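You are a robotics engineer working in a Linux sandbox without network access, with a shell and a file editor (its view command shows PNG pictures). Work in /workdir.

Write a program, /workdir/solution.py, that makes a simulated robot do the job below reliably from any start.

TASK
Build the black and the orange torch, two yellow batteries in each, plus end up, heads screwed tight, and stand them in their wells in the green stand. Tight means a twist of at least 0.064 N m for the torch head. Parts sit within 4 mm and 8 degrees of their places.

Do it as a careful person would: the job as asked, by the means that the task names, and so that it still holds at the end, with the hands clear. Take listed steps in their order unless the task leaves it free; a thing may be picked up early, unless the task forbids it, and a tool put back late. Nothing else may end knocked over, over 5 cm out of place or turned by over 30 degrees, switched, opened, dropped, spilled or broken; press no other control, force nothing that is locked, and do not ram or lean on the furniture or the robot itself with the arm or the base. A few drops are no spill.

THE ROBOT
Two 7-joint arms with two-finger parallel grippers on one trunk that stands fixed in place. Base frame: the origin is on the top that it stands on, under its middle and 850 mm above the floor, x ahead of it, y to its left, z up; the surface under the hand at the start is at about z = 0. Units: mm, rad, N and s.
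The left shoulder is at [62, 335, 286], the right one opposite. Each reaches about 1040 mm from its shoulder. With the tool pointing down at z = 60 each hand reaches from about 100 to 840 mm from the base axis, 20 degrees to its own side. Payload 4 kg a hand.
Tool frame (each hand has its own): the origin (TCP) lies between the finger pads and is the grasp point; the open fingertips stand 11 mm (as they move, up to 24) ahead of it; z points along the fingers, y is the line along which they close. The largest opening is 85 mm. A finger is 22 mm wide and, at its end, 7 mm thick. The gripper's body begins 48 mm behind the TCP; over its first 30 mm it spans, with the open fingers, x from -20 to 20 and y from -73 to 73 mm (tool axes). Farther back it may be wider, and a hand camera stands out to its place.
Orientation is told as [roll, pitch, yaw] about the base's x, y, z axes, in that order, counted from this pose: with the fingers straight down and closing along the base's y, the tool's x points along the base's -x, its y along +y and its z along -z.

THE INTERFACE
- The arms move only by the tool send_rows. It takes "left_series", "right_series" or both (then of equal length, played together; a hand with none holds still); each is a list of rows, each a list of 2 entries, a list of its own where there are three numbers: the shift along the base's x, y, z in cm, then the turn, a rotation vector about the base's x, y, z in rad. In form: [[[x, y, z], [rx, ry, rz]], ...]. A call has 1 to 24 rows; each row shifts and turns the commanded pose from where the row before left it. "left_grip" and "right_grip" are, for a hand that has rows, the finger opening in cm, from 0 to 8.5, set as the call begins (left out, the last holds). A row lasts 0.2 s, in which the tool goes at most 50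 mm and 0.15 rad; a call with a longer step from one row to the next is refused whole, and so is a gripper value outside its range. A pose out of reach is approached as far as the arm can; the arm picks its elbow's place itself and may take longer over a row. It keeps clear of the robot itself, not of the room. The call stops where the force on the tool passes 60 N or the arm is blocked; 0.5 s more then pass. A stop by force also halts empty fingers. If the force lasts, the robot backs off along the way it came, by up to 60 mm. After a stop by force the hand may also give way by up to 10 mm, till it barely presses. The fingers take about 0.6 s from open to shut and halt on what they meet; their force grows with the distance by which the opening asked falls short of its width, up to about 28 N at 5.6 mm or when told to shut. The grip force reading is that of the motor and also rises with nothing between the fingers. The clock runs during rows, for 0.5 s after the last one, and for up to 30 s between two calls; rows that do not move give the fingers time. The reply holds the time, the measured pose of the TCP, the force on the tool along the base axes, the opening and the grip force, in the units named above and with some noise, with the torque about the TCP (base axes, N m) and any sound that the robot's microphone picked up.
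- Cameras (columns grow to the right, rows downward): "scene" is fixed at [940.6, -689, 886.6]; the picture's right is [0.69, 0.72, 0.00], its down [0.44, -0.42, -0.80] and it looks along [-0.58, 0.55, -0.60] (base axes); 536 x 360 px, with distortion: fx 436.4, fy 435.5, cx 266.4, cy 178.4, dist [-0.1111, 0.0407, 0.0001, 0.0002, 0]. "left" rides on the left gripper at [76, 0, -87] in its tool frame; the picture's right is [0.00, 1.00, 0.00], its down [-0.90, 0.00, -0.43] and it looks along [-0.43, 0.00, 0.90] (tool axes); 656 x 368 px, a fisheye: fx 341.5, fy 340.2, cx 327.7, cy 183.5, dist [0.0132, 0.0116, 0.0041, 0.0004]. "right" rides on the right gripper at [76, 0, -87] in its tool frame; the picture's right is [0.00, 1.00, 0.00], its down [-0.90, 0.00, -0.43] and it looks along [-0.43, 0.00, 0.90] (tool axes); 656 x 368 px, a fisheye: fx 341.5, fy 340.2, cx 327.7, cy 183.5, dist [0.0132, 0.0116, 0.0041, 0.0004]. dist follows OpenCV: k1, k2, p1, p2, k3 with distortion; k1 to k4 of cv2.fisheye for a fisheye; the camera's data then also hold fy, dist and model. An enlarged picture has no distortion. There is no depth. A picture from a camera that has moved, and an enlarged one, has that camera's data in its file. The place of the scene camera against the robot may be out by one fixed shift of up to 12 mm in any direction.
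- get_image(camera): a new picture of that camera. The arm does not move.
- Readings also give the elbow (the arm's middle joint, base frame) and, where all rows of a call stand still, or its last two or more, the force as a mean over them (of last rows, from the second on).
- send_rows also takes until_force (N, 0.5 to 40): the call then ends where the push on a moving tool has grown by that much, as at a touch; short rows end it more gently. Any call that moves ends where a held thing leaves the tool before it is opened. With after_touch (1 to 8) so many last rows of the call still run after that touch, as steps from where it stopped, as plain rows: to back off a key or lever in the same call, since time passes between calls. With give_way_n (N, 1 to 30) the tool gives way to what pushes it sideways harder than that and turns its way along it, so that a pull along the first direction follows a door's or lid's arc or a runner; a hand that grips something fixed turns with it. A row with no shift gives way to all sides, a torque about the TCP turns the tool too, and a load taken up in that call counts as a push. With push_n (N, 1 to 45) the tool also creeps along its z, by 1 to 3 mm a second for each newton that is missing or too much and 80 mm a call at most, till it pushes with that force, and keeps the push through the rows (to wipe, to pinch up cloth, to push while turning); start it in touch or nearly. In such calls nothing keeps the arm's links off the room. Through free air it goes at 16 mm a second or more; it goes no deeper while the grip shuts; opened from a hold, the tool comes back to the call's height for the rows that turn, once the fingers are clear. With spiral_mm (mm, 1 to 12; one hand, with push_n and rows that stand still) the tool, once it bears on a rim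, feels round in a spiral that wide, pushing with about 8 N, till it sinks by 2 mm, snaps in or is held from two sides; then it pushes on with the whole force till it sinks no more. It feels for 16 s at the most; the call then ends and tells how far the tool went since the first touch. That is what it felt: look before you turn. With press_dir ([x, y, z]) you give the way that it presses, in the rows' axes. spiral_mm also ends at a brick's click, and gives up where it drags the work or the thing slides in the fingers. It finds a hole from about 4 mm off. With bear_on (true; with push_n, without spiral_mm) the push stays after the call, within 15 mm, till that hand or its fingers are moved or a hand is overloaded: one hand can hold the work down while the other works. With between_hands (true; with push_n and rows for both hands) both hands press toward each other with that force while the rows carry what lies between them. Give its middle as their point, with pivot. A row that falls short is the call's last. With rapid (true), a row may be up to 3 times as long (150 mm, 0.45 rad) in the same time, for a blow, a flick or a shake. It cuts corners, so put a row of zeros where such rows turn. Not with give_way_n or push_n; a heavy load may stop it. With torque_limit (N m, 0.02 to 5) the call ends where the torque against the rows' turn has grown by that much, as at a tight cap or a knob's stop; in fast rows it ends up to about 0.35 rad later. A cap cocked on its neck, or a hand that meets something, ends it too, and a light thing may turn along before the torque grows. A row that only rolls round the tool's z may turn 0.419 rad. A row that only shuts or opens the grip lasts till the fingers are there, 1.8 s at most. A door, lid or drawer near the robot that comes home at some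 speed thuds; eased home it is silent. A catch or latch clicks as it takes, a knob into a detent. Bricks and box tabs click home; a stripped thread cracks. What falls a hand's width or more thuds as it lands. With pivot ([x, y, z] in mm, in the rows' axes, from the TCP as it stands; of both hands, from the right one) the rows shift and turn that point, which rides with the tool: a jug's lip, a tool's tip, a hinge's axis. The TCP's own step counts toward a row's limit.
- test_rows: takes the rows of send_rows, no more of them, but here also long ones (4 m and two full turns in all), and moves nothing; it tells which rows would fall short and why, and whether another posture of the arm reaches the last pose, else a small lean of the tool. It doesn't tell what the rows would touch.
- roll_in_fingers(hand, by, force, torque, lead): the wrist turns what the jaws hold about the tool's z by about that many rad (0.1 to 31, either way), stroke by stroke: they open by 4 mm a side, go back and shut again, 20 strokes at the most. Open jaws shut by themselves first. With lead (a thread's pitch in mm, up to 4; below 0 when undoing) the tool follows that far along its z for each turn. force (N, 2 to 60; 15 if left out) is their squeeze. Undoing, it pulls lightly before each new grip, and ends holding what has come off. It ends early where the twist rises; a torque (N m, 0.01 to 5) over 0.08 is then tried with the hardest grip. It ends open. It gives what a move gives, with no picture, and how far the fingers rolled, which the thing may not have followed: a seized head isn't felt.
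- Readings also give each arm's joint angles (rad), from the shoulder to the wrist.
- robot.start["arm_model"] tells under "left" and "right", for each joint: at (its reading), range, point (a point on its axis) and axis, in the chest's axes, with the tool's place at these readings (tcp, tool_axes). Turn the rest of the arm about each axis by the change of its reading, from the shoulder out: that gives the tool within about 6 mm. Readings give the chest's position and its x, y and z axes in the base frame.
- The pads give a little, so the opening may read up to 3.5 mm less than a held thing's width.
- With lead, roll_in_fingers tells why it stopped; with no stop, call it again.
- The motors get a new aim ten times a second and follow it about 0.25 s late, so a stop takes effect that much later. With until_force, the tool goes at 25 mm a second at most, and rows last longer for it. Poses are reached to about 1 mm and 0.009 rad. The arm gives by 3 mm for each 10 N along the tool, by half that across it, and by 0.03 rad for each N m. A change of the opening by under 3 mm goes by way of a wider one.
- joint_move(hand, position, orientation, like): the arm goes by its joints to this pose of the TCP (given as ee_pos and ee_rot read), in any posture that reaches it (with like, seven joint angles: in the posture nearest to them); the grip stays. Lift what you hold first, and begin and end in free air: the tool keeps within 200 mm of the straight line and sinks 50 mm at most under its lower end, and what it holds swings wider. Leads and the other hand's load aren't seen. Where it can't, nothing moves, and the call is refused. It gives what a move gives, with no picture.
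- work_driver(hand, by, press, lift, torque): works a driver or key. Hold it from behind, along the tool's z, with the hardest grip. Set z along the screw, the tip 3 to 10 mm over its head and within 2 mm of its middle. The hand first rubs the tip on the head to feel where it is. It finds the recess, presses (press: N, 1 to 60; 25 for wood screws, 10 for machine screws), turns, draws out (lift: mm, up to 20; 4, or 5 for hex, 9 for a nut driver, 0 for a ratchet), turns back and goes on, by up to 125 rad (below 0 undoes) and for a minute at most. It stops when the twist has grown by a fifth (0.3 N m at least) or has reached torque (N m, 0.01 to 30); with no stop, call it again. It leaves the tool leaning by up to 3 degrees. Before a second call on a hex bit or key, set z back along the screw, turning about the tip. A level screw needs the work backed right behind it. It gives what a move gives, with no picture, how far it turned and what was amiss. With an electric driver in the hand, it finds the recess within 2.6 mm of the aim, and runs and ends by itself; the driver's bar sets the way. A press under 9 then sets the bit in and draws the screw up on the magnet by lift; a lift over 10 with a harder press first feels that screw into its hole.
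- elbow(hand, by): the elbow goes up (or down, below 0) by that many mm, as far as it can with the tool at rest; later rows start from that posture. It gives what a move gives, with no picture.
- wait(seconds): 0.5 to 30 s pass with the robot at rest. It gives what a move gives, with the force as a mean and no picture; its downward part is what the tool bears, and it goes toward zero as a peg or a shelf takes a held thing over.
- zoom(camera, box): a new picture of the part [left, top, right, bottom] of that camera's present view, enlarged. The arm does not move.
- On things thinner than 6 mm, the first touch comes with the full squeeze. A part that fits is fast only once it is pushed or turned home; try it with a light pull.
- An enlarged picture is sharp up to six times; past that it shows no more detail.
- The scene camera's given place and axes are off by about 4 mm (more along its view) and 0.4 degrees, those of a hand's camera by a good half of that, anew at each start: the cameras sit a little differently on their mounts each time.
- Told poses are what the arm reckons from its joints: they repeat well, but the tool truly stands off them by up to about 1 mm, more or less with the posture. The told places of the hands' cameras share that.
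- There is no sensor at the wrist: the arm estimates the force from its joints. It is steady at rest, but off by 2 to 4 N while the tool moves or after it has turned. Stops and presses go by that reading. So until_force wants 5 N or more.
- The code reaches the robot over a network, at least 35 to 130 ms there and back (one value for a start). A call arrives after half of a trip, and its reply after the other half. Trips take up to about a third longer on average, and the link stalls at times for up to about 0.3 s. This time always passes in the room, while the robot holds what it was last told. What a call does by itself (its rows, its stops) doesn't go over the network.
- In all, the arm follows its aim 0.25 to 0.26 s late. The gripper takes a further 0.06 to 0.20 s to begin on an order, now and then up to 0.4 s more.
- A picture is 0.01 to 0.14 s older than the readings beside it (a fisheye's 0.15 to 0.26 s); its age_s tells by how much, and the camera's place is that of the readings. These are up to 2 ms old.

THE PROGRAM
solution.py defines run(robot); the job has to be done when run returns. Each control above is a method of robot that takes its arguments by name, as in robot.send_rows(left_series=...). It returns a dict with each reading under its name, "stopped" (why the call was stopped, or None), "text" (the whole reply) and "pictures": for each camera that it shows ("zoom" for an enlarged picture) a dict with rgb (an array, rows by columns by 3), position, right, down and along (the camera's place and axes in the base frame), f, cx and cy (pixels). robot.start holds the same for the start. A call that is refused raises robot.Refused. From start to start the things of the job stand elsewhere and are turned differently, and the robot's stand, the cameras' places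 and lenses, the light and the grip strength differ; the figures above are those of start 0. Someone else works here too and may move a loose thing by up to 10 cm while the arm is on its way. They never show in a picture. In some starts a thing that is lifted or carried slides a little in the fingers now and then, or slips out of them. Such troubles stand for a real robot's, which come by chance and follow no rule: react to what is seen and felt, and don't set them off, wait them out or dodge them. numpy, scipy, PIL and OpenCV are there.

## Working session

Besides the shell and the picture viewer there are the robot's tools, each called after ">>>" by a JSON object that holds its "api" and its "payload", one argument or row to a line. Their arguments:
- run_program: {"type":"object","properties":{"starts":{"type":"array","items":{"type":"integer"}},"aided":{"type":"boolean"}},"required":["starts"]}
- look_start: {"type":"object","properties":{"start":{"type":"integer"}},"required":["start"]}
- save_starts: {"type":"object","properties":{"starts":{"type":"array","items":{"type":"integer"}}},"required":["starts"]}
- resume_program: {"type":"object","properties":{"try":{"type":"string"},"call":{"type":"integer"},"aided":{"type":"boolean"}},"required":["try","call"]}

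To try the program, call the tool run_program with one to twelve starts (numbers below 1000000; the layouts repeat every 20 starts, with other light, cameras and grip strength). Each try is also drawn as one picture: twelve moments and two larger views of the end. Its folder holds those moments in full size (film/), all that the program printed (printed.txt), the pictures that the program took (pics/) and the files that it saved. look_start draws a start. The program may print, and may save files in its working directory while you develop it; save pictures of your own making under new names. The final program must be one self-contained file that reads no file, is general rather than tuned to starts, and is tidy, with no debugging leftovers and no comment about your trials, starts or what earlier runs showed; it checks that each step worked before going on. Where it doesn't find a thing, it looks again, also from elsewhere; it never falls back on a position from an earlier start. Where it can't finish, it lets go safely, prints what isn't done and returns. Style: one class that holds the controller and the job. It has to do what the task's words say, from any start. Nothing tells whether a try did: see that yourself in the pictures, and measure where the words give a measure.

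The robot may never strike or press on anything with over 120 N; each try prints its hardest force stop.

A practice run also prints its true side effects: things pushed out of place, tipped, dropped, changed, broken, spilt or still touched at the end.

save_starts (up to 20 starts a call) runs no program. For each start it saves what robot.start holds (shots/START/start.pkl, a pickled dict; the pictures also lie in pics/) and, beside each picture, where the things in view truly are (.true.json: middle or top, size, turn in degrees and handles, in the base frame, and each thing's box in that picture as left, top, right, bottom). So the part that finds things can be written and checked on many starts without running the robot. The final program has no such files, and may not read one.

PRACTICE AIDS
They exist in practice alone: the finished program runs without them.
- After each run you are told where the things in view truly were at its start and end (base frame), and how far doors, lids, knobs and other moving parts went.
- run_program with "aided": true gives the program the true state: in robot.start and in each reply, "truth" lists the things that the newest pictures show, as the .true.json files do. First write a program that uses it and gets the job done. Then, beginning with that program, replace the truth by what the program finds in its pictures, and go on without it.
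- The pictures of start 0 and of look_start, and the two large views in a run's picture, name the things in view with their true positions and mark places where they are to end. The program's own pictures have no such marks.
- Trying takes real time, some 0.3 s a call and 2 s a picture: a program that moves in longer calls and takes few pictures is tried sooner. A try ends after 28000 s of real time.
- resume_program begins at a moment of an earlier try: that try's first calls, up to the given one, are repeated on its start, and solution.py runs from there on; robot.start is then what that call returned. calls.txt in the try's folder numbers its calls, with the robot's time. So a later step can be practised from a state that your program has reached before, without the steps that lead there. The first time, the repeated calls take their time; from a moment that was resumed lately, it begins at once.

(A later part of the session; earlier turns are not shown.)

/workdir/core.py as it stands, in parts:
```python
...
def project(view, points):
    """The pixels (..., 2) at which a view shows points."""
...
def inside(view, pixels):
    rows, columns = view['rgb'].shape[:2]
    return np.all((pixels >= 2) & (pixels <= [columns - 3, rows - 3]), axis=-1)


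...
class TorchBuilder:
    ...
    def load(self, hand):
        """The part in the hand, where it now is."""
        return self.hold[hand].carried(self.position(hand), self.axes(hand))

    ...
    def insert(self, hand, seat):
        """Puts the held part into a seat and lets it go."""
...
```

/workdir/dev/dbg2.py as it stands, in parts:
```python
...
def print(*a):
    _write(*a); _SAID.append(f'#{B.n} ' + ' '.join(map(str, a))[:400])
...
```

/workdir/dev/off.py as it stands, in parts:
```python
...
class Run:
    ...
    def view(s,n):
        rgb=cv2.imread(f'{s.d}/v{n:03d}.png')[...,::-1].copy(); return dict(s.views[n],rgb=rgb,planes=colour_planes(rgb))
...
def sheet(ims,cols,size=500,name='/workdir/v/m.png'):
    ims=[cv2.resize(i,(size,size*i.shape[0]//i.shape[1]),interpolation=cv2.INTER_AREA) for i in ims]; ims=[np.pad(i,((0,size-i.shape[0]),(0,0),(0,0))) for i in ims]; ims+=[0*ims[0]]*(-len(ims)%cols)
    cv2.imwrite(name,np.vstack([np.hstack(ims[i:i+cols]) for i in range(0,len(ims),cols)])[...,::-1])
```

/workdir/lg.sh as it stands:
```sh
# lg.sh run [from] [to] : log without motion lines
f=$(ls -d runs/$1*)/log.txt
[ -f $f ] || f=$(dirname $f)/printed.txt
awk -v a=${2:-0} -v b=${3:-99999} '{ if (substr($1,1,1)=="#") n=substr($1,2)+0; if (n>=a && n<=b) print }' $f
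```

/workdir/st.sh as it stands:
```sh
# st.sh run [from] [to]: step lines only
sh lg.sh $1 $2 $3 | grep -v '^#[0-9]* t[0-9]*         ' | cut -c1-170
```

```bash
cd /workdir && sh lg.sh 018_start62 55 80 | cut -c1-200; sh st.sh 018_start62 80 156 | head -50
```

```text
#55 t68         send l n6 p[396.6, 108.9, 272.3] F[-4.4, -0.9, 2.7] w85.2 g0.1 e2 q[0.6, 0.3, 0.0, 1.6, 0.0, 1.4, 0.5]  
#56 t68       fit black rim top [390.73 114.85 222.24] axis [ 0.07 -0.12  0.99] share 0.97 n 105
#57 t69         send l n6 p[395.2, 109.1, 272.5] F[-2.6, -3.1, 4.3] w85.2 g0.1 e11 q[0.7, 0.3, 0.2, 1.6, 0.0, 1.4, -0.1]  
#58 t71         send l n6 p[394.7, 108.8, 271.3] F[-1.6, -1.2, 3.4] w85.2 g0.0 e24 q[0.8, 0.4, 0.3, 1.6, -0.0, 1.4, -0.8]  
#59 t71       fit black rim top [389.99 111.34 221.06] axis [ 0.07 -0.12  0.99] share 0.92 n 105
#60 t73         send l n4 p[399.5, 96.7, 341.5] F[-2.8, -3.0, 3.5] w85.2 g0.1 e28 q[0.9, 0.3, 0.4, 1.4, -0.1, 1.6, -1.2]  
#61 t74         join l n0 p[399.9, 96.6, 341.5] F[-3.7, -1.5, 4.0] w85.2 g0.1 e3 q[0.7, 0.3, 0.0, 1.3, 0.0, 1.6, -1.3]  
#62 t74       fit black rim top [391.3  111.12 221.31] axis [ 0.07 -0.12  0.99] share 0.90 n 105
#62 t74       fit black rim top [392.46 113.12 222.17] axis [ 0.07 -0.12  0.99] share 0.94 n 525
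#62 t74  = [<fit [392.46 113.12 222.17] [ 0.07 -0.12  0.99] 0.94 m[ 2.58 -0.98 -0.23  0.   -0.   -0.  ]> [. . . . .]]
#62 t74 camera [ 78.38   0.35 -86.13]
#62 t74 mount_barrel black
#62 t74 load_batteries black
#62 t74  bring <yellow battery [284.47  40.21  50.  ] [-0. -0.  1.]> <seat black rim [392.46 113.12 222.17]> .
#62 t74   pick <yellow battery [284.47  40.21  50.  ] [-0. -0.  1.]> <seat black rim [392.46 113.12 222.17]>
#62 t74    plan_grasp <yellow battery [284.47  40.21  50.  ] [-0. -0.  1.]> <seat black rim [392.46 113.12 222.17]>
#62 t74     = <grasp left [284.46  40.21  51.  ] z[ 0.  0. -1.] x[-1.  0. -0.] o46.0 True>
#63 t76         send l n1 p[399.8, 96.6, 341.6] F[-3.6, -1.5, 3.7] w46.4 g0.2 e3 q {'left_grip': 4.6} 
#64 t79         send l n11 p[356.5, 76.0, 285.6] F[-3.4, -1.3, 2.8] w46.4 g0.1 e28 q[0.5, 0.3, -0.2, 1.6, 0.1, 1.4, -0.1]  
#65 t81         send l n10 p[315.4, 55.3, 232.8] F[-1.6, -4.2, 2.7] w46.4 g0.0 e56 q[0.4, 0.3, -0.5, 1.8, 0.2, 1.1, 1.1]  
#66 t83         join l n0 p[315.3, 55.4, 233.7] F[-2.2, -1.0, 2.0] w46.4 g0.0 e10 q[0.8, 0.3, -0.0, 1.8, 0.0, 1.1, 1.2]  
#67 t86         send l n10 p[284.7, 40.3, 119.7] F[0.5, -1.2, 1.2] w46.4 g0.0 e36 q[0.7, 0.4, -0.2, 2.0, 0.1, 0.7, 2.1]  
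#67 t86    examine left <yellow battery [284.47  40.21  50.  ] [-0. -0.  1.]>
#68 t86       fit yellow battery top [283.31  49.92  50.01] axis [-0. -0.  1.] share 0.95 n 137
#68 t86       fit yellow battery top [282.9   49.96   0.04] axis [ 0.  0. -1.] share 0.69 n 131
#68 t86     key None
#68 t86    plan_grasp <yellow battery [283.32  49.92  50.  ] [-0. -0.  1.]> <seat black rim [392.46 113.12 222.17]>
#68 t86     = <grasp left [283.32  49.92  51.  ] z[ 0.  0. -1.] x[-0.97 -0.26 -0.  ] o46.0 True>
#69 t87         send l n3 p[283.5, 49.1, 83.3] F[1.2, -0.9, 1.4] w46.4 g0.0 e27 q  
#70 t88         send l n1 p[283.1, 50.0, 82.9] F[0.8, -0.9, 0.8] w46.4 g0.0 e27 q  
#71 t90         send l n8 p[283.2, 50.8, 50.9] F[-1.8, -0.2, 1.5] w46.4 g0.1 e29 q[0.8, 0.6, -0.1, 2.1, 0.2, 0.5, 1.8] {'until_force': 7} 
#71 t90    take left <yellow battery [283.32  49.92  50.  ] [-0. -0.  1.]> <yellow battery [283.32  49.92  50.  ] [-0. -0.  1.]>
#72 t92         send l n1 p[283.6, 49.9, 51.3] F[0.5, 2.0, -1.4] w26.0 g39.9 e29 q {'left_grip': 0.0} 
#72 t92     = True
#73 t93         send l n3 p[283.1, 50.1, 86.5] F[-1.2, 0.6, -1.5] w26.0 g40.1 e25 q  
#73 t93   insert left <seat black rim [392.46 113.12 222.17]>
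#74 t95         send l n6 p[326.9, 69.8, 247.0] F[-2.3, 0.7, -0.4] w0.0 g32.8 e19 q[0.7, 0.3, -0.2, 1.8, 0.1, 1.2, 2.0]  STOP stopped in row 6 (left hand): the held thing left the tool; the commanded 
#75 t98         wait l n0 p[326.9, 69.8, 246.8] F[-1.8, 0.0, 0.6] w0.0 g32.2 e19 q[0.7, 0.3, -0.2, 1.8, 0.1, 1.2, 2.0] {'seconds': 2} 
#75 t98         wait r n0 p[279.8, -580.1, 300.0] F[2.8, -1.5, -1.6] w85.2 g0.0 e2 q[-0.6, 0.1, 0.3, 1.8, -0.0, 1.3, 1.3] {'seconds': 2} 
the yellow battery slipped from the left hand
#75 t98   count_batteries <black barrel [392.46 113.12 222.17] [ 0.07 -0.12  0.99]>
#76 t100         send l n6 p[450.7, 155.6, 304.5] F[-1.3, 1.2, 1.3] w0.0 g32.2 e5 q[0.4, 0.4, 0.0, 1.4, 0.0, 1.5, 1.9]  
#77 t100       fit black rim top [391.94 112.55 222.14] axis [ 0.07 -0.12  0.99] share 1.00 n 139
#77 t100    = 0
#77 t100   pick <yellow battery None [-0. -0.  1.]> <seat black rim [392.46 113.12 222.17]>
#77 t100    search [<yellow battery None [-0. -0.  1.]>]
#78 t100     recognise left [288. 216.  25.] [<yellow battery None [-0. -0.  1.]>] 16
#79 t100      = False
#79 t100     recognise left [282. 248.  25.] [<yellow battery None [-0. -0.  1.]>] 16
#80 t100      = False
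#80 t100     recognise left [298. 188.  25.] [<yellow battery None [-0. -0.  1.]>] 16
#80 t100      = False
#80 t100     recognise left [298. 188.  25.] [<yellow battery None [-0. -0.  1.]>] 16
#81 t100      = False
#81 t100     recognise left [ 38. 710.  25.] [<yellow battery None [-0. -0.  1.]>] 16
#82 t100       fit yellow battery top [ 25.65 722.48   0.24] axis [ 0.  0. -1.] share 0.46 n 102
#82 t100      = False
#82 t100     recognise left [300. 160.  25.] [<yellow battery None [-0. -0.  1.]>] 16
#83 t100       fit yellow battery top [316.05 158.83  13.01] axis [0.94 0.34 0.  ] share 0.47 n 78
#83 t100      = False
#83 t100     recognise left [ 32. 518.  25.] [<yellow battery None [-0. -0.  1.]>] 16
#84 t100      = False
#84 t100     recognise left [278. 276.  25.] [<yellow battery None [-0. -0.  1.]>] 16
#85 t100      = False
#85 t100     recognise left [ 34. 738.  25.] [<yellow battery None [-0. -0.  1.]>] 16
#86 t100      = False
#89 t108     recognise left [264. 246.  25.] [<yellow battery None [-0. -0.  1.]>] 16
#90 t108      = False
#90 t108     recognise left [270. 218.  25.] [<yellow battery None [-0. -0.  1.]>] 16
#91 t108      = False
#91 t108     recognise left [292. 146.  25.] [<yellow battery None [-0. -0.  1.]>] 16
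#92 t108       fit yellow battery top [307.43 148.86  -0.45] axis [ 0. -0. -1.] share 0.46 n 147
#92 t108       fit yellow battery top [313.31 150.5   13.01] axis [ 0.54 -0.84 -0.  ] share 0.46 n 124
#92 t108      = False
#92 t108     recognise left [258. 274.  25.] [<yellow battery None [-0. -0.  1.]>] 16
#93 t108      = False
#93 t108     recognise left [326. -70.  25.] [<yellow battery None [-0. -0.  1.]>] 16
#94 t108      = False
#94 t108     recognise left [338. 618.  25.] [<yellow battery None [-0. -0.  1.]>] 16
#95 t108      = False
#104 t125     recognise left [298. 194.  25.] [<yellow battery None [-0. -0.  1.]>] 16
#105 t125      = False
#108 t130     recognise left [302.  24.  25.] [<yellow battery None [-0. -0.  1.]>] 16
#109 t130      = False
#112 t135     recognise left [298.  20.  25.] [<yellow battery None [-0. -0.  1.]>] 16
#113 t135      = False
#115 t137     recognise left [282. 236.  25.] [<yellow battery None [-0. -0.  1.]>] 16
#116 t137      = False
#116 t137     recognise left [334. -72.  25.] [<yellow battery None [-0. -0.  1.]>] 16
#117 t137       fit yellow battery top [323.15 -62.27  -0.69] axis [-0. -0. -1.] share 0.45 n 115
#117 t137      = False
#117 t137     recognise left [338. 556.  25.] [<yellow battery None [-0. -0.  1.]>] 16
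#118 t137      = False
#122 t146     recognise left [322. -56.  25.] [<yellow battery None [-0. -0.  1.]>] 16
#123 t146      = False
#125 t149     recognise left [298.  68.  25.] [<yellow battery None [-0. -0.  1.]>] 16
#126 t149       fit yellow battery top [308.98  71.61   0.01] axis [-0.  0. -1.] share 0.47 n 131
#126 t149      = False
#126 t149     recognise left [336. 552.  25.] [<yellow battery None [-0. -0.  1.]>] 16
#127 t149      = False
#127 t149     recognise left [338. 620.  25.] [<yellow battery None [-0. -0.  1.]>] 16
```

```bash
cd /workdir && sh lg.sh 018_start68 195 245 | cut -c1-210; ls runs/018_start62 | head -20; ls runs/018_start62/film
```

```text
#195 t323         send l n3 p[346.0, 257.4, 275.5] F[0.6, -0.1, 1.0] w48.7 g0.1 e6 q  
#195 t323   sits <orange barrel [ 73.55 -69.95 122.  ] [-0. -0.  1.]> <seat tube [342.32 265.85 207.77]> 108.00
#195 t323    confirm <orange barrel [343.31 264.18 221.63] [ 0.07 -0.12  0.99]>
#196 t324         send l n3 p[328.1, 240.7, 315.1] F[-0.1, 0.8, -3.3] w48.7 g0.1 e7 q  
#197 t324       fit orange rim top [343.45 262.66 221.43] axis [ 0.07 -0.12  0.99] share 1.00 n 106
#197 t324     = True
#197 t324    = True
#197 t324 load_batteries orange
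#197 t324  bring <yellow battery [469.85   9.09  50.  ] [-0.  0.  1.]> <seat orange rim [343.45 262.66 221.44]> .
#197 t324   pick <yellow battery [469.85   9.09  50.  ] [-0.  0.  1.]> <seat orange rim [343.45 262.66 221.44]>
#197 t324    plan_grasp <yellow battery [469.85   9.09  50.  ] [-0.  0.  1.]> <seat orange rim [343.45 262.66 221.44]>
#197 t324     = <grasp right [469.84   9.09  53.28] z[ 0.35 -0.35 -0.87] x[-0.61  0.61 -0.5 ] o46.0 True>
#198 t327         send l n10 p[279.6, 581.6, 299.3] F[0.0, -2.3, -1.1] w48.7 g0.0 e15 q[-0.3, 0.1, 0.6, 1.8, -0.1, 1.3, -1.3]  
#199 t329         join l n0 p[279.3, 581.7, 299.5] F[-0.5, -1.3, -2.6] w48.7 g0.1 e3 q[-0.8, 0.1, 0.1, 1.8, -0.0, 1.3, -1.4]  
#200 t330         send r n1 p[280.0, -579.3, 299.9] F[0.3, -1.5, 0.8] w46.8 g0.0 e4 q {'right_grip': 4.6} 
#201 t334         send r n11 p[333.6, -195.6, 299.6] F[0.0, -0.2, 0.2] w46.8 g0.0 e4 q[0.1, 0.0, -0.6, 1.9, 0.3, 1.2, 1.5]  
#202 t337         join r n0 p[333.6, -195.5, 299.6] F[0.4, -1.0, 0.1] w46.8 g0.1 e4 q[0.1, 0.0, -0.6, 1.9, 0.3, 1.2, 1.5]  
#203 t339         send r n10 p[470.0, 9.5, 123.2] F[-1.2, -0.5, 2.0] w46.8 g0.0 e85 q[0.7, 0.8, -0.5, 1.5, 0.9, 1.3, 0.8]  
#204 t341         join r n0 p[469.7, 9.8, 123.5] F[0.5, -0.6, -0.5] w46.8 g0.0 e8 q[1.0, 0.8, -0.0, 1.5, 0.6, 1.1, 1.0]  
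#204 t341    examine right <yellow battery [469.85   9.09  50.  ] [-0.  0.  1.]>
#205 t341       fit yellow battery top [472.19   6.97  49.97] axis [-0.  0.  1.] share 0.94 n 159
#205 t341       fit yellow battery top [471.6    7.34   0.01] axis [ 0.  0. -1.] share 0.69 n 149
#205 t341     key None
#205 t341    plan_grasp <yellow battery [472.17   6.99  50.  ] [-0.  0.  1.]> <seat orange rim [343.45 262.66 221.44]>
#205 t341     = <grasp right [472.17   6.99  53.29] z[ 0.35 -0.35 -0.87] x[-0.61  0.61 -0.5 ] o46.0 True>
#206 t343         send r n2 p[472.2, 6.8, 84.5] F[1.3, -0.8, 0.6] w46.8 g0.1 e7 q  
#207 t343         send r n1 p[472.4, 6.6, 85.6] F[1.4, -0.6, 0.6] w46.8 g0.1 e6 q  
#208 t344         send r n1 p[472.3, 6.7, 85.4] F[1.6, -0.6, 0.4] w46.8 g0.1 e7 q  
#209 t346         send r n9 p[472.5, 8.0, 60.8] F[0.2, 2.2, -0.6] w46.5 g0.0 e6 q[1.0, 0.9, 0.0, 1.5, 0.6, 1.0, 1.0] {'until_force': 7} STOP stopped in row 9 (right hand): the force on the tool changed by as mu
#210 t348         send r n2 p[473.3, 7.6, 59.3] F[2.3, 1.2, 0.7] w45.9 g0.0 e6 q {'until_force': 7} STOP stopped in row 2 (right hand): the force on the tool changed by as much as was asked; the commanded pose 
#211 t349         send r n2 p[470.7, 6.3, 105.5] F[0.5, -0.7, -1.4] w46.8 g0.0 e10 q  
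the right hand met something beside the yellow battery
#211 t349   pick <yellow battery [472.17   6.99  50.  ] [-0.  0.  1.]> <seat orange rim [343.45 262.66 221.44]>
#211 t349    plan_grasp <yellow battery [472.17   6.99  50.  ] [-0.  0.  1.]> <seat orange rim [343.45 262.66 221.44]>
#211 t349     = <grasp right [472.17   6.99  53.29] z[ 0.35 -0.35 -0.87] x[-0.61  0.61 -0.5 ] o46.0 True>
#212 t350         send r n2 p[472.3, 7.1, 123.5] F[0.0, 0.0, -1.7] w46.8 g0.0 e10 q  
#212 t350    examine right <yellow battery [472.17   6.99  50.  ] [-0.  0.  1.]>
#213 t350       fit yellow battery top [472.19   6.34  49.97] axis [-0.  0.  1.] share 0.92 n 159
#213 t350       fit yellow battery top [471.63   6.74   0.  ] axis [ 0.  0. -1.] share 0.70 n 149
#213 t350     key None
#213 t350    plan_grasp <yellow battery [472.17   6.36  50.  ] [-0.  0.  1.]> <seat orange rim [343.45 262.66 221.44]>
#213 t350     = <grasp right [472.17   6.36  53.29] z[ 0.35 -0.35 -0.87] x[-0.61  0.61 -0.5 ] o46.0 True>
#214 t351         send r n2 p[472.0, 6.4, 85.2] F[-0.8, -0.4, 0.7] w46.8 g0.0 e8 q  
#215 t352         send r n1 p[472.4, 6.1, 85.1] F[-0.5, -0.5, 0.7] w46.8 g0.1 e9 q  
#216 t354         send r n8 p[472.6, 7.6, 61.7] F[2.1, 3.1, -2.3] w45.9 g0.1 e8 q[1.0, 0.9, -0.0, 1.5, 0.6, 1.0, 1.0] {'until_force': 7} STOP stopped in row 8 (right hand): the force on the tool changed by as m
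#217 t355         send r n3 p[473.2, 7.2, 59.1] F[2.2, 1.9, -0.5] w45.9 g0.0 e9 q {'until_force': 7} STOP stopped in row 3 (right hand): the force on the tool changed by as much as was asked; the commanded pose
#218 t356         send r n2 p[471.1, 5.1, 105.9] F[0.1, -1.0, -0.8] w46.8 g0.1 e11 q  
the right hand met something beside the yellow battery
#218 t356   pick <yellow battery [472.17   6.36  50.  ] [-0.  0.  1.]> <seat orange rim [343.45 262.66 221.44]>
#218 t356    plan_grasp <yellow battery [472.17   6.36  50.  ] [-0.  0.  1.]> <seat orange rim [343.45 262.66 221.44]>
#218 t356     = <grasp right [472.17   6.36  53.29] z[ 0.35 -0.35 -0.87] x[-0.61  0.61 -0.5 ] o46.0 True>
#219 t357         send r n2 p[472.5, 6.4, 123.8] F[-0.4, -0.2, -1.1] w46.8 g0.1 e13 q  
#219 t357    examine right <yellow battery [472.17   6.36  50.  ] [-0.  0.  1.]>
#220 t357       fit yellow battery top [472.06   6.54  49.96] axis [-0.  0.  1.] share 0.91 n 159
#220 t357       fit yellow battery top [471.47   6.96   0.  ] axis [ 0.  0. -1.] share 0.69 n 147
#220 t357     key None
#220 t357    plan_grasp <yellow battery [472.04   6.57  50.  ] [-0.  0.  1.]> <seat orange rim [343.45 262.66 221.44]>
#220 t357     = <grasp right [472.04   6.57  53.29] z[ 0.35 -0.35 -0.87] x[-0.61  0.61 -0.5 ] o46.0 True>
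#221 t358         send r n2 p[471.3, 6.0, 84.7] F[-0.2, -0.3, 0.1] w46.8 g0.0 e11 q  
#222 t359         send r n1 p[472.2, 7.0, 85.1] F[0.2, -0.7, -0.9] w46.5 g0.1 e12 q  
#223 t360         send r n1 p[472.2, 7.1, 85.5] F[0.3, -0.7, -0.7] w46.8 g0.1 e12 q  
#224 t361         send r n1 p[471.9, 6.1, 85.4] F[0.9, 0.1, 0.1] w46.8 g0.2 e11 q  
#225 t363         send r n9 p[472.3, 7.7, 62.9] F[0.9, 1.9, 0.1] w46.5 g0.0 e9 q[1.0, 0.9, -0.0, 1.5, 0.6, 1.0, 0.9] {'until_force': 7} STOP stopped in row 8 (right hand): the force on the tool changed by as mu
#226 t364         send r n3 p[472.9, 7.6, 60.6] F[1.5, 1.7, -1.1] w45.9 g0.0 e11 q {'until_force': 7} STOP stopped in row 3 (right hand): the force on the tool changed by as much as was asked; the commanded pos
#227 t365         send r n2 p[471.1, 5.9, 105.8] F[-0.5, -1.1, -0.8] w46.8 g0.1 e15 q  
the right hand met something beside the yellow battery
#227 t365   pick <yellow battery [472.04   6.57  50.  ] [-0.  0.  1.]> <seat orange rim [343.45 262.66 221.44]>
#227 t365    plan_grasp <yellow battery [472.04   6.57  50.  ] [-0.  0.  1.]> <seat orange rim [343.45 262.66 221.44]>
#227 t365     = <grasp right [472.04   6.57  53.29] z[ 0.35 -0.35 -0.87] x[-0.61  0.61 -0.5 ] o46.0 True>
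#228 t366         send r n2 p[472.0, 6.5, 123.4] F[-1.3, -0.4, -1.0] w46.8 g0.0 e14 q  
#228 t366    examine right <yellow battery [472.04   6.57  50.  ] [-0.  0.  1.]>
#229 t366       fit yellow battery top [472.19   6.38  49.97] axis [-0.  0.  1.] share 0.90 n 159
#229 t366       fit yellow battery top [471.57   6.78   0.01] axis [ 0.  0. -1.] share 0.66 n 149
#229 t366     key None
#229 t366    plan_grasp <yellow battery [472.16   6.41  50.  ] [-0.  0.  1.]> <seat orange rim [343.45 262.66 221.44]>
#229 t366     = <grasp right [472.16   6.41  53.29] z[ 0.35 -0.35 -0.87] x[-0.61  0.61 -0.5 ] o46.0 True>
#230 t367         send r n2 p[472.6, 5.8, 84.8] F[-1.1, -0.1, 0.1] w46.8 g0.0 e13 q  
#231 t368         send r n1 p[472.5, 7.0, 85.3] F[-0.9, -0.5, -0.3] w46.8 g0.2 e13 q  
#232 t369         send r n1 p[471.7, 6.4, 85.0] F[-1.0, -0.1, -0.5] w46.8 g0.0 e14 q  
#233 t370         send r n1 p[472.2, 6.1, 85.4] F[-1.1, 0.0, -0.4] w46.8 g0.0 e13 q  
#234 t372         send r n9 p[473.1, 7.4, 60.4] F[1.9, 0.7, 0.1] w45.9 g0.0 e11 q[1.0, 0.9, -0.0, 1.5, 0.7, 1.0, 0.9] {'until_force': 7} STOP stopped in row 9 (right hand): the force on the tool changed by as m
#235 t373         send r n2 p[473.1, 7.9, 58.2] F[1.9, 3.4, 2.0] w45.9 g0.0 e12 q {'until_force': 7} STOP stopped in row 2 (right hand): the force on the tool changed by as much as was asked; the commanded pose
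#236 t374         send r n2 p[471.0, 4.1, 105.2] F[0.4, 2.1, -0.5] w46.5 g0.1 e16 q  
the right hand met something beside the yellow battery
#236 t374   pick <yellow battery [472.16   6.41  50.  ] [-0.  0.  1.]> <seat orange rim [343.45 262.66 221.44]>
#236 t374    plan_grasp <yellow battery [472.16   6.41  50.  ] [-0.  0.  1.]> <seat orange rim [343.45 262.66 221.44]>
#236 t374     = <grasp right [472.16   6.41  53.29] z[ 0.35 -0.35 -0.87] x[-0.61  0.61 -0.5 ] o46.0 True>
#237 t375         send r n2 p[472.0, 7.3, 123.6] F[-0.5, 1.4, -0.9] w46.8 g0.2 e16 q  
#237 t375    examine right <yellow battery [472.16   6.41  50.  ] [-0.  0.  1.]>
#238 t375       fit yellow battery top [472.49   6.47  49.97] axis [-0.  0.  1.] share 0.92 n 159
#238 t375       fit yellow battery top [471.95   6.87   0.  ] axis [ 0.  0. -1.] share 0.70 n 149
#238 t375     key None
#238 t375    plan_grasp <yellow battery [472.47   6.49  50.  ] [-0.  0.  1.]> <seat orange rim [343.45 262.66 221.44]>
#238 t375     = <grasp right [472.47   6.49  53.29] z[ 0.35 -0.35 -0.87] x[-0.61  0.61 -0.5 ] o46.0 True>
#239 t377         send r n2 p[472.1, 6.5, 85.4] F[-0.8, 0.9, 1.2] w46.8 g0.1 e16 q  
#240 t377         send r n1 p[472.6, 6.2, 84.9] F[-0.9, 0.9, 1.2] w46.8 g0.1 e15 q  
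#241 t379         send r n8 p[473.2, 6.8, 64.2] F[1.0, 2.2, -0.3] w46.5 g0.1 e14 q[0.9, 0.9, -0.0, 1.5, 0.7, 1.0, 0.9] {'until_force': 7} STOP stopped in row 7 (right hand): the force on the tool changed by as 
#242 t381         send r n3 p[473.5, 7.4, 58.7] F[2.4, 1.1, 0.2] w45.9 g0.0 e15 q {'until_force': 7} STOP stopped in row 3 (right hand): the force on the tool changed by as much as was asked; the commanded pose
#243 t382         send r n2 p[471.8, 4.7, 105.7] F[0.2, -1.2, -1.7] w46.8 g0.0 e17 q  
the right hand met something beside the yellow battery
#243 t382   pick <yellow battery [472.47   6.49  50.  ] [-0.  0.  1.]> <seat orange rim [343.45 262.66 221.44]>
#243 t382    plan_grasp <yellow battery [472.47   6.49  50.  ] [-0.  0.  1.]> <seat orange rim [343.45 262.66 221.44]>
#243 t382     = <grasp right [472.47   6.49  53.29] z[ 0.35 -0.35 -0.87] x[-0.61  0.61 -0.5 ] o46.0 True>
#244 t383         send r n2 p[472.4, 6.8, 123.1] F[0.9, -1.6, -0.7] w46.8 g0.2 e18 q  
#244 t383    examine right <yellow battery [472.47   6.49  50.  ] [-0.  0.  1.]>
#245 t383       fit yellow battery top [472.62   5.88  49.97] axis [-0.  0.  1.] share 0.92 n 159
#245 t383       fit yellow battery top [472.05   6.29   0.01] axis [ 0.  0. -1.] share 0.70 n 149
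#245 t383     key None
#245 t383    plan_grasp <yellow battery [472.6   5.9  50. ] [-0.  0.  1.]> <seat orange rim [343.45 262.66 221.44]>
#245 t383     = <grasp right [472.59   5.9   53.29] z[ 0.35 -0.35 -0.87] x[-0.61  0.61 -0.5 ] o46.0 True>
calls.txt
f004_001.jpg
f004_002.jpg
f006_003.jpg
f006_004.jpg
f008_005.jpg
f010_006.jpg
f011_007.jpg
f014_008.jpg
f020_009.jpg
f020_010.jpg
f031_011.jpg
f034_012.jpg
f036_013.jpg
f040_014.jpg
f043_015.jpg
f046_016.jpg
f046_017.jpg
f051_018.jpg
f053_019.jpg
00_0s.png
01_18s.png
02_30s.png
03_46s.png
04_64s.png
05_74s.png
06_93s.png
07_106s.png
08_128s.png
09_153s.png
10_173s.png
11_197s.png
```

View /workdir/runs/018_start62/film.png

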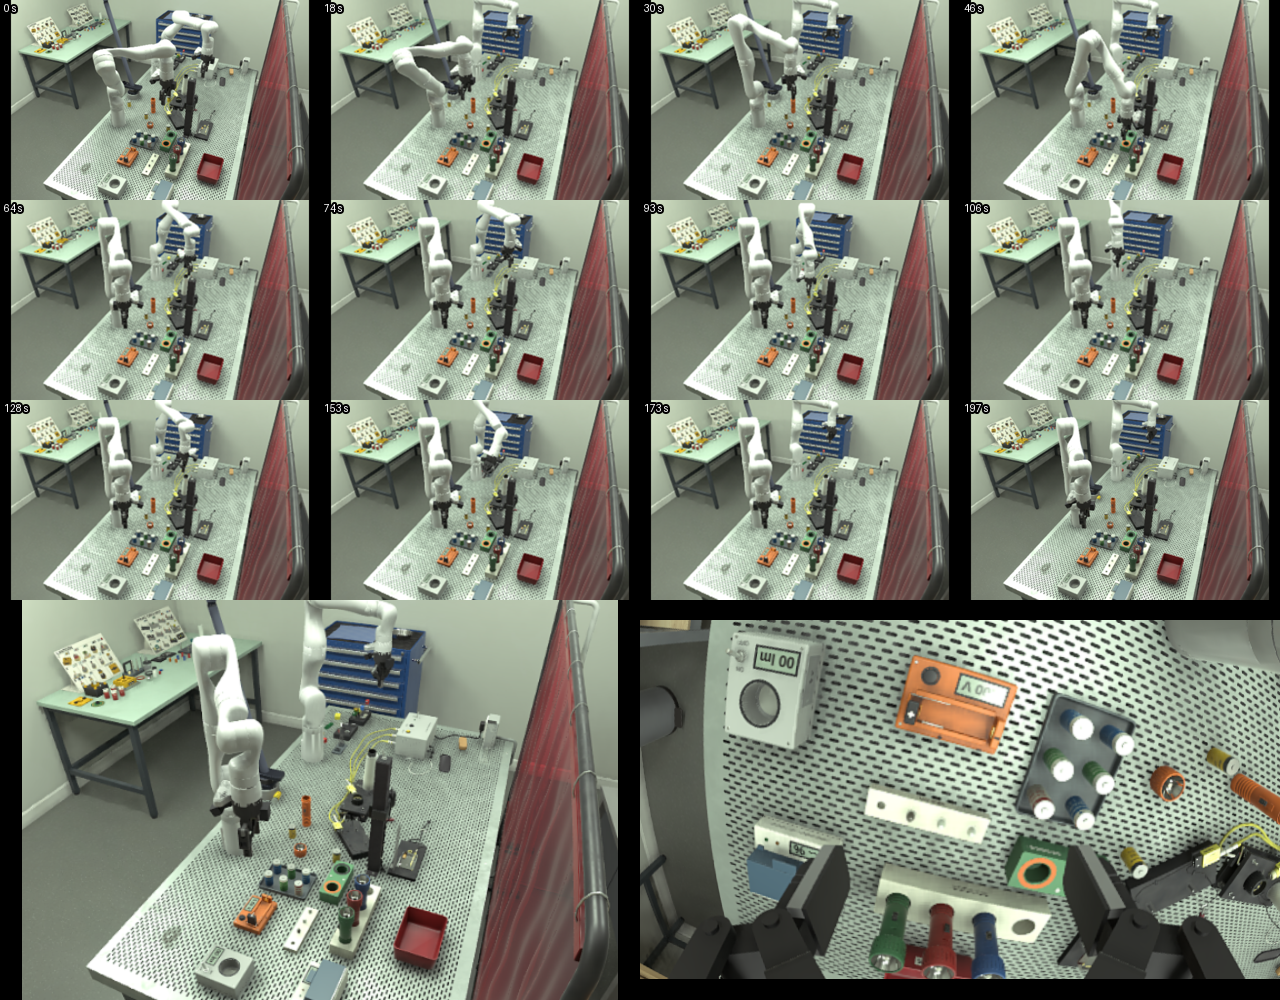

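```bash
cd /workdir && cat dev/off.py; python3 - <<'E'
import pickle,sys
sys.path.insert(0,'dev')
v,t,f=pickle.load(open('runs/018_start62/views.pkl','rb'))
for n in sorted(t):
    if n>70:
        tt=t[n]
        def walk(x):
            if isinstance(x,dict):
                if 'name' in x: yield x
                else:
                    for y in x.values(): yield from walk(y)
            elif isinstance(x,list):
                for y in x: yield from walk(y)
        b=[(x.get('middle') or x.get('top')) for x in walk(tt) if 'long life' in x['name']]
        if b: print(n,b)
E
```

```text
import sys,pickle,glob; sys.path.insert(0,'/workdir')
from core import *
np.set_printoptions(precision=2,suppress=True,linewidth=200)
class Run:
    def __init__(s,k):
        s.d=glob.glob(f'/workdir/runs/{k}*')[0]; x=pickle.load(open(s.d+'/views.pkl','rb')); s.views,s.truths=x[:2]; s.fits=x[2] if len(x)>2 else []
    def view(s,n):
        rgb=cv2.imread(f'{s.d}/v{n:03d}.png')[...,::-1].copy(); return dict(s.views[n],rgb=rgb,planes=colour_planes(rgb))
def rows(views,outline,top,axis,reach=1.2):
    out=[]
    for row in outline:
        m=[];st=[]
        for v in views:
            if len(contour_in(v,[row],top,axis)[0])==0: continue
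            p,n,f,s=edge_points(v,[row],top,axis,reach); m+=list(dot(f-project(v,p),n)/pixels_per_mm(v,top)); st+=list(s)
        m=np.array(m); out.append(f'{row[0]}{row[1]}@{row[2]}: n{len(m)} '+(f'{np.median(m):+.2f} ±{np.median(abs(m-np.median(m))):.2f} s{np.median(st):.2f}' if len(m) else ''))
    return ' | '.join(out)
def draw(view,outline,top,axis,im=None,col=(255,0,255)):
    im=view['rgb'].copy() if im is None else im
    for p in contour_in(view,outline,top,axis)[1]: cv2.circle(im,(int(p[0]*16),int(p[1]*16)),16,col,-1,cv2.LINE_AA,4)
    return im
def sheet(ims,cols,size=500,name='/workdir/v/m.png'):
    ims=[cv2.resize(i,(size,size*i.shape[0]//i.shape[1]),interpolation=cv2.INTER_AREA) for i in ims]; ims=[np.pad(i,((0,size-i.shape[0]),(0,0),(0,0))) for i in ims]; ims+=[0*ims[0]]*(-len(ims)%cols)
    cv2.imwrite(name,np.vstack([np.hstack(ims[i:i+cols]) for i in range(0,len(ims),cols)])[...,::-1])
```

```bash
cd /workdir && python3 - <<'E'
import pickle,sys
v,t,f=pickle.load(open('runs/018_start62/views.pkl','rb'))
print(len(t), list(t)[:5]); 
k=sorted(t)[-1]; print(str(t[k])[:800])
E
```

```text
75 [3, 4, 5, 6, 7]
[]
```

```bash
cd /workdir && python3 - <<'E'
import pickle,sys
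v,t,f=pickle.load(open('runs/018_start62/views.pkl','rb'))
for k in sorted(t):
    if t[k] and k>60: print(k,[(x.get('middle'),x.get('size')) for x in t[k] if 'long life' in str(x)])
print([k for k in sorted(t) if t[k]][:3], str(t[3])[:600])
E
```

```text
62 [(None, [26.0, 26.0, 50.0]), (None, [26.0, 26.0, 50.0]), (None, [26.0, 26.0, 50.0]), (None, [26.0, 26.0, 50.0])]
68 [(None, [26.0, 26.0, 50.0]), (None, [26.0, 26.0, 50.0]), (None, [26.0, 26.0, 50.0]), (None, [26.0, 26.0, 50.0])]
[3, 4, 5] [{'name': 'torch barrel', 'centre': [388.0, 120.0, 162.0], 'size': [33.0, 34.0, 122.0], 'yaw': -81.0, 'tilt': 8, 'foot_top_z': [99.0, 226.0]}, {'name': 'long life battery', 'centre': [209.0, -205.0, 25.0], 'size': [26.0, 26.0, 50.0], 'yaw': 78.0, 'tilt': 0, 'foot_top_z': [0.0, 50.0]}, {'name': 'long life battery', 'centre': [401.0, -267.0, 25.0], 'size': [26.0, 26.0, 50.0], 'yaw': -93.0, 'tilt': 0, 'foot_top_z': [0.0, 50.0]}, {'name': 'torch barrel', 'centre': [228.0, -124.0, 61.0], 'size': [33.0, 34.0, 122.0], 'yaw': 7.0, 'tilt': 0, 'foot_top_z': [0.0, 122.0]}, {'name': 'long life battery', '
```

```bash
cd /workdir && grep -n "get_image" runs/018_start62/calls.txt | head -40; sh lg.sh 018_start62 73 76 | cut -c1-400; python3 - <<'E'
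import sys; sys.path.insert(0,'dev')
from off import *
r=Run('018_start62')
ks=[k for k in sorted(r.views) if k>75 and r.views[k].get('model')=='fisheye']
print(ks)
ims=[r.view(k)['rgb'] for k in ks[:8]]
cv2.imwrite('v/m.png',np.vstack([np.hstack(ims[i:i+2]) for i in range(0,8,2)])[...,::-1])
E
```

```text
3:3 4.1 s get_image
5:5 4.5 s get_image
7:7 4.9 s get_image
19:19 8.8 s get_image
30:30 32.3 s get_image
78:78 99.9 s get_image
89:89 107.6 s get_image
101:101 120.7 s get_image
104:104 124.6 s get_image
108:108 130.4 s get_image
112:112 134.8 s get_image
115:115 137.5 s get_image
122:122 145.6 s get_image
125:125 148.6 s get_image
130:130 152.6 s get_image
134:134 159.5 s get_image
137:137 162.7 s get_image
139:139 165.0 s get_image
146:146 176.8 s get_image
149:149 184.5 s get_image
151:151 187.2 s get_image
153:153 190.4 s get_image
#73 t93         send l n3 p[283.1, 50.1, 86.5] F[-1.2, 0.6, -1.5] w26.0 g40.1 e25 q  
#73 t93   insert left <seat black rim [392.46 113.12 222.17]>
#74 t95         send l n6 p[326.9, 69.8, 247.0] F[-2.3, 0.7, -0.4] w0.0 g32.8 e19 q[0.7, 0.3, -0.2, 1.8, 0.1, 1.2, 2.0]  STOP stopped in row 6 (left hand): the held thing left the tool; the commanded pose is now the measured one
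#75 t98         wait l n0 p[326.9, 69.8, 246.8] F[-1.8, 0.0, 0.6] w0.0 g32.2 e19 q[0.7, 0.3, -0.2, 1.8, 0.1, 1.2, 2.0] {'seconds': 2} 
#75 t98         wait r n0 p[279.8, -580.1, 300.0] F[2.8, -1.5, -1.6] w85.2 g0.0 e2 q[-0.6, 0.1, 0.3, 1.8, -0.0, 1.3, 1.3] {'seconds': 2} 
the yellow battery slipped from the left hand
#75 t98   count_batteries <black barrel [392.46 113.12 222.17] [ 0.07 -0.12  0.99]>
#76 t100         send l n6 p[450.7, 155.6, 304.5] F[-1.3, 1.2, 1.3] w0.0 g32.2 e5 q[0.4, 0.4, 0.0, 1.4, 0.0, 1.5, 1.9]  
[78, 89, 101, 104, 108, 112, 115, 122, 125, 130, 134, 137, 139, 146, 149, 151, 153]
```

View /workdir/v/m.png

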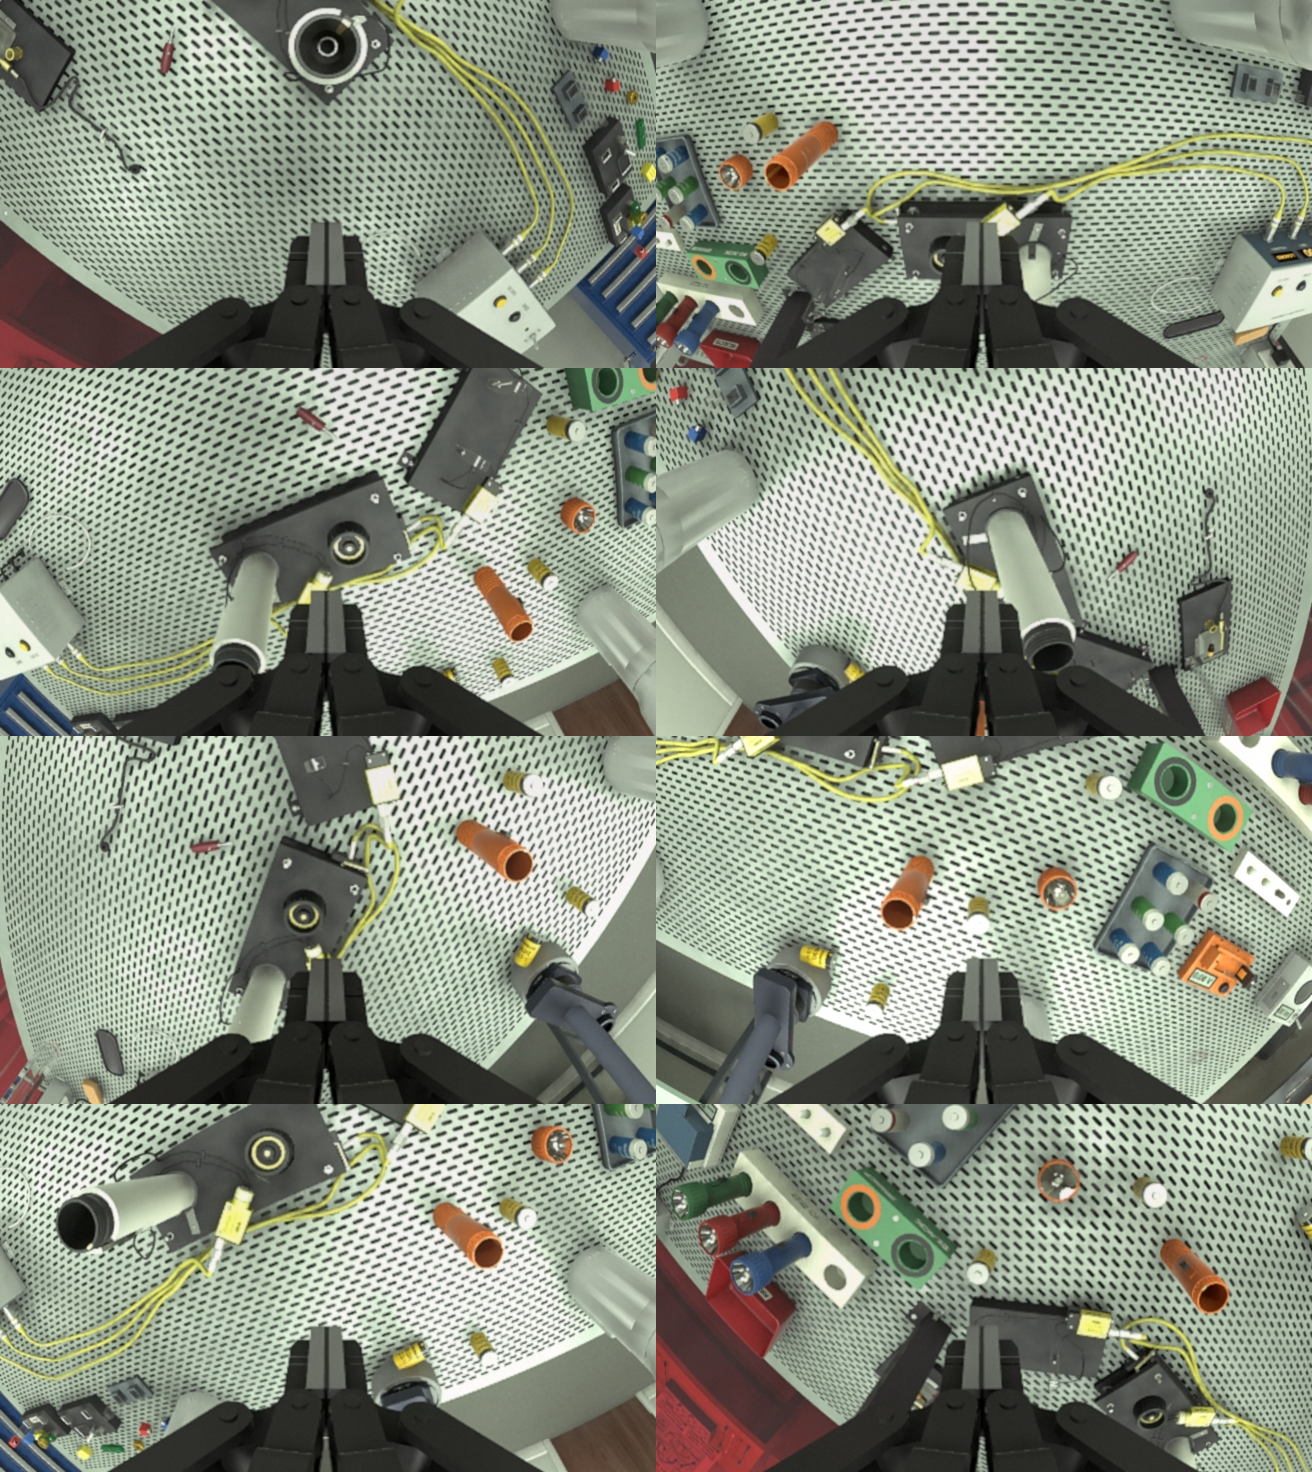

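```bash
cd /workdir && python3 - <<'E'
import sys; sys.path.insert(0,'dev')
from off import *
r=Run('018_start62')
ims=[]
for k in sorted(r.views):
    v=r.views[k]
    if v.get('model')=='fisheye' and k>0:
        v=r.view(k); p=project(v,np.array([20,-10,30.]))
        if inside(v,p) and 30<p[0]<626 and 30<p[1]<338:
            im=cv2.getRectSubPix(v['rgb'],(120,120),(float(p[0]),float(p[1]))); im=cv2.resize(im,(400,400),interpolation=cv2.INTER_CUBIC); cv2.putText(im,str(k),(5,25),0,.8,(255,0,0),2); ims.append(im)
print(len(ims)); sheet(ims[:12],4,330)
E
```

```text
12
```

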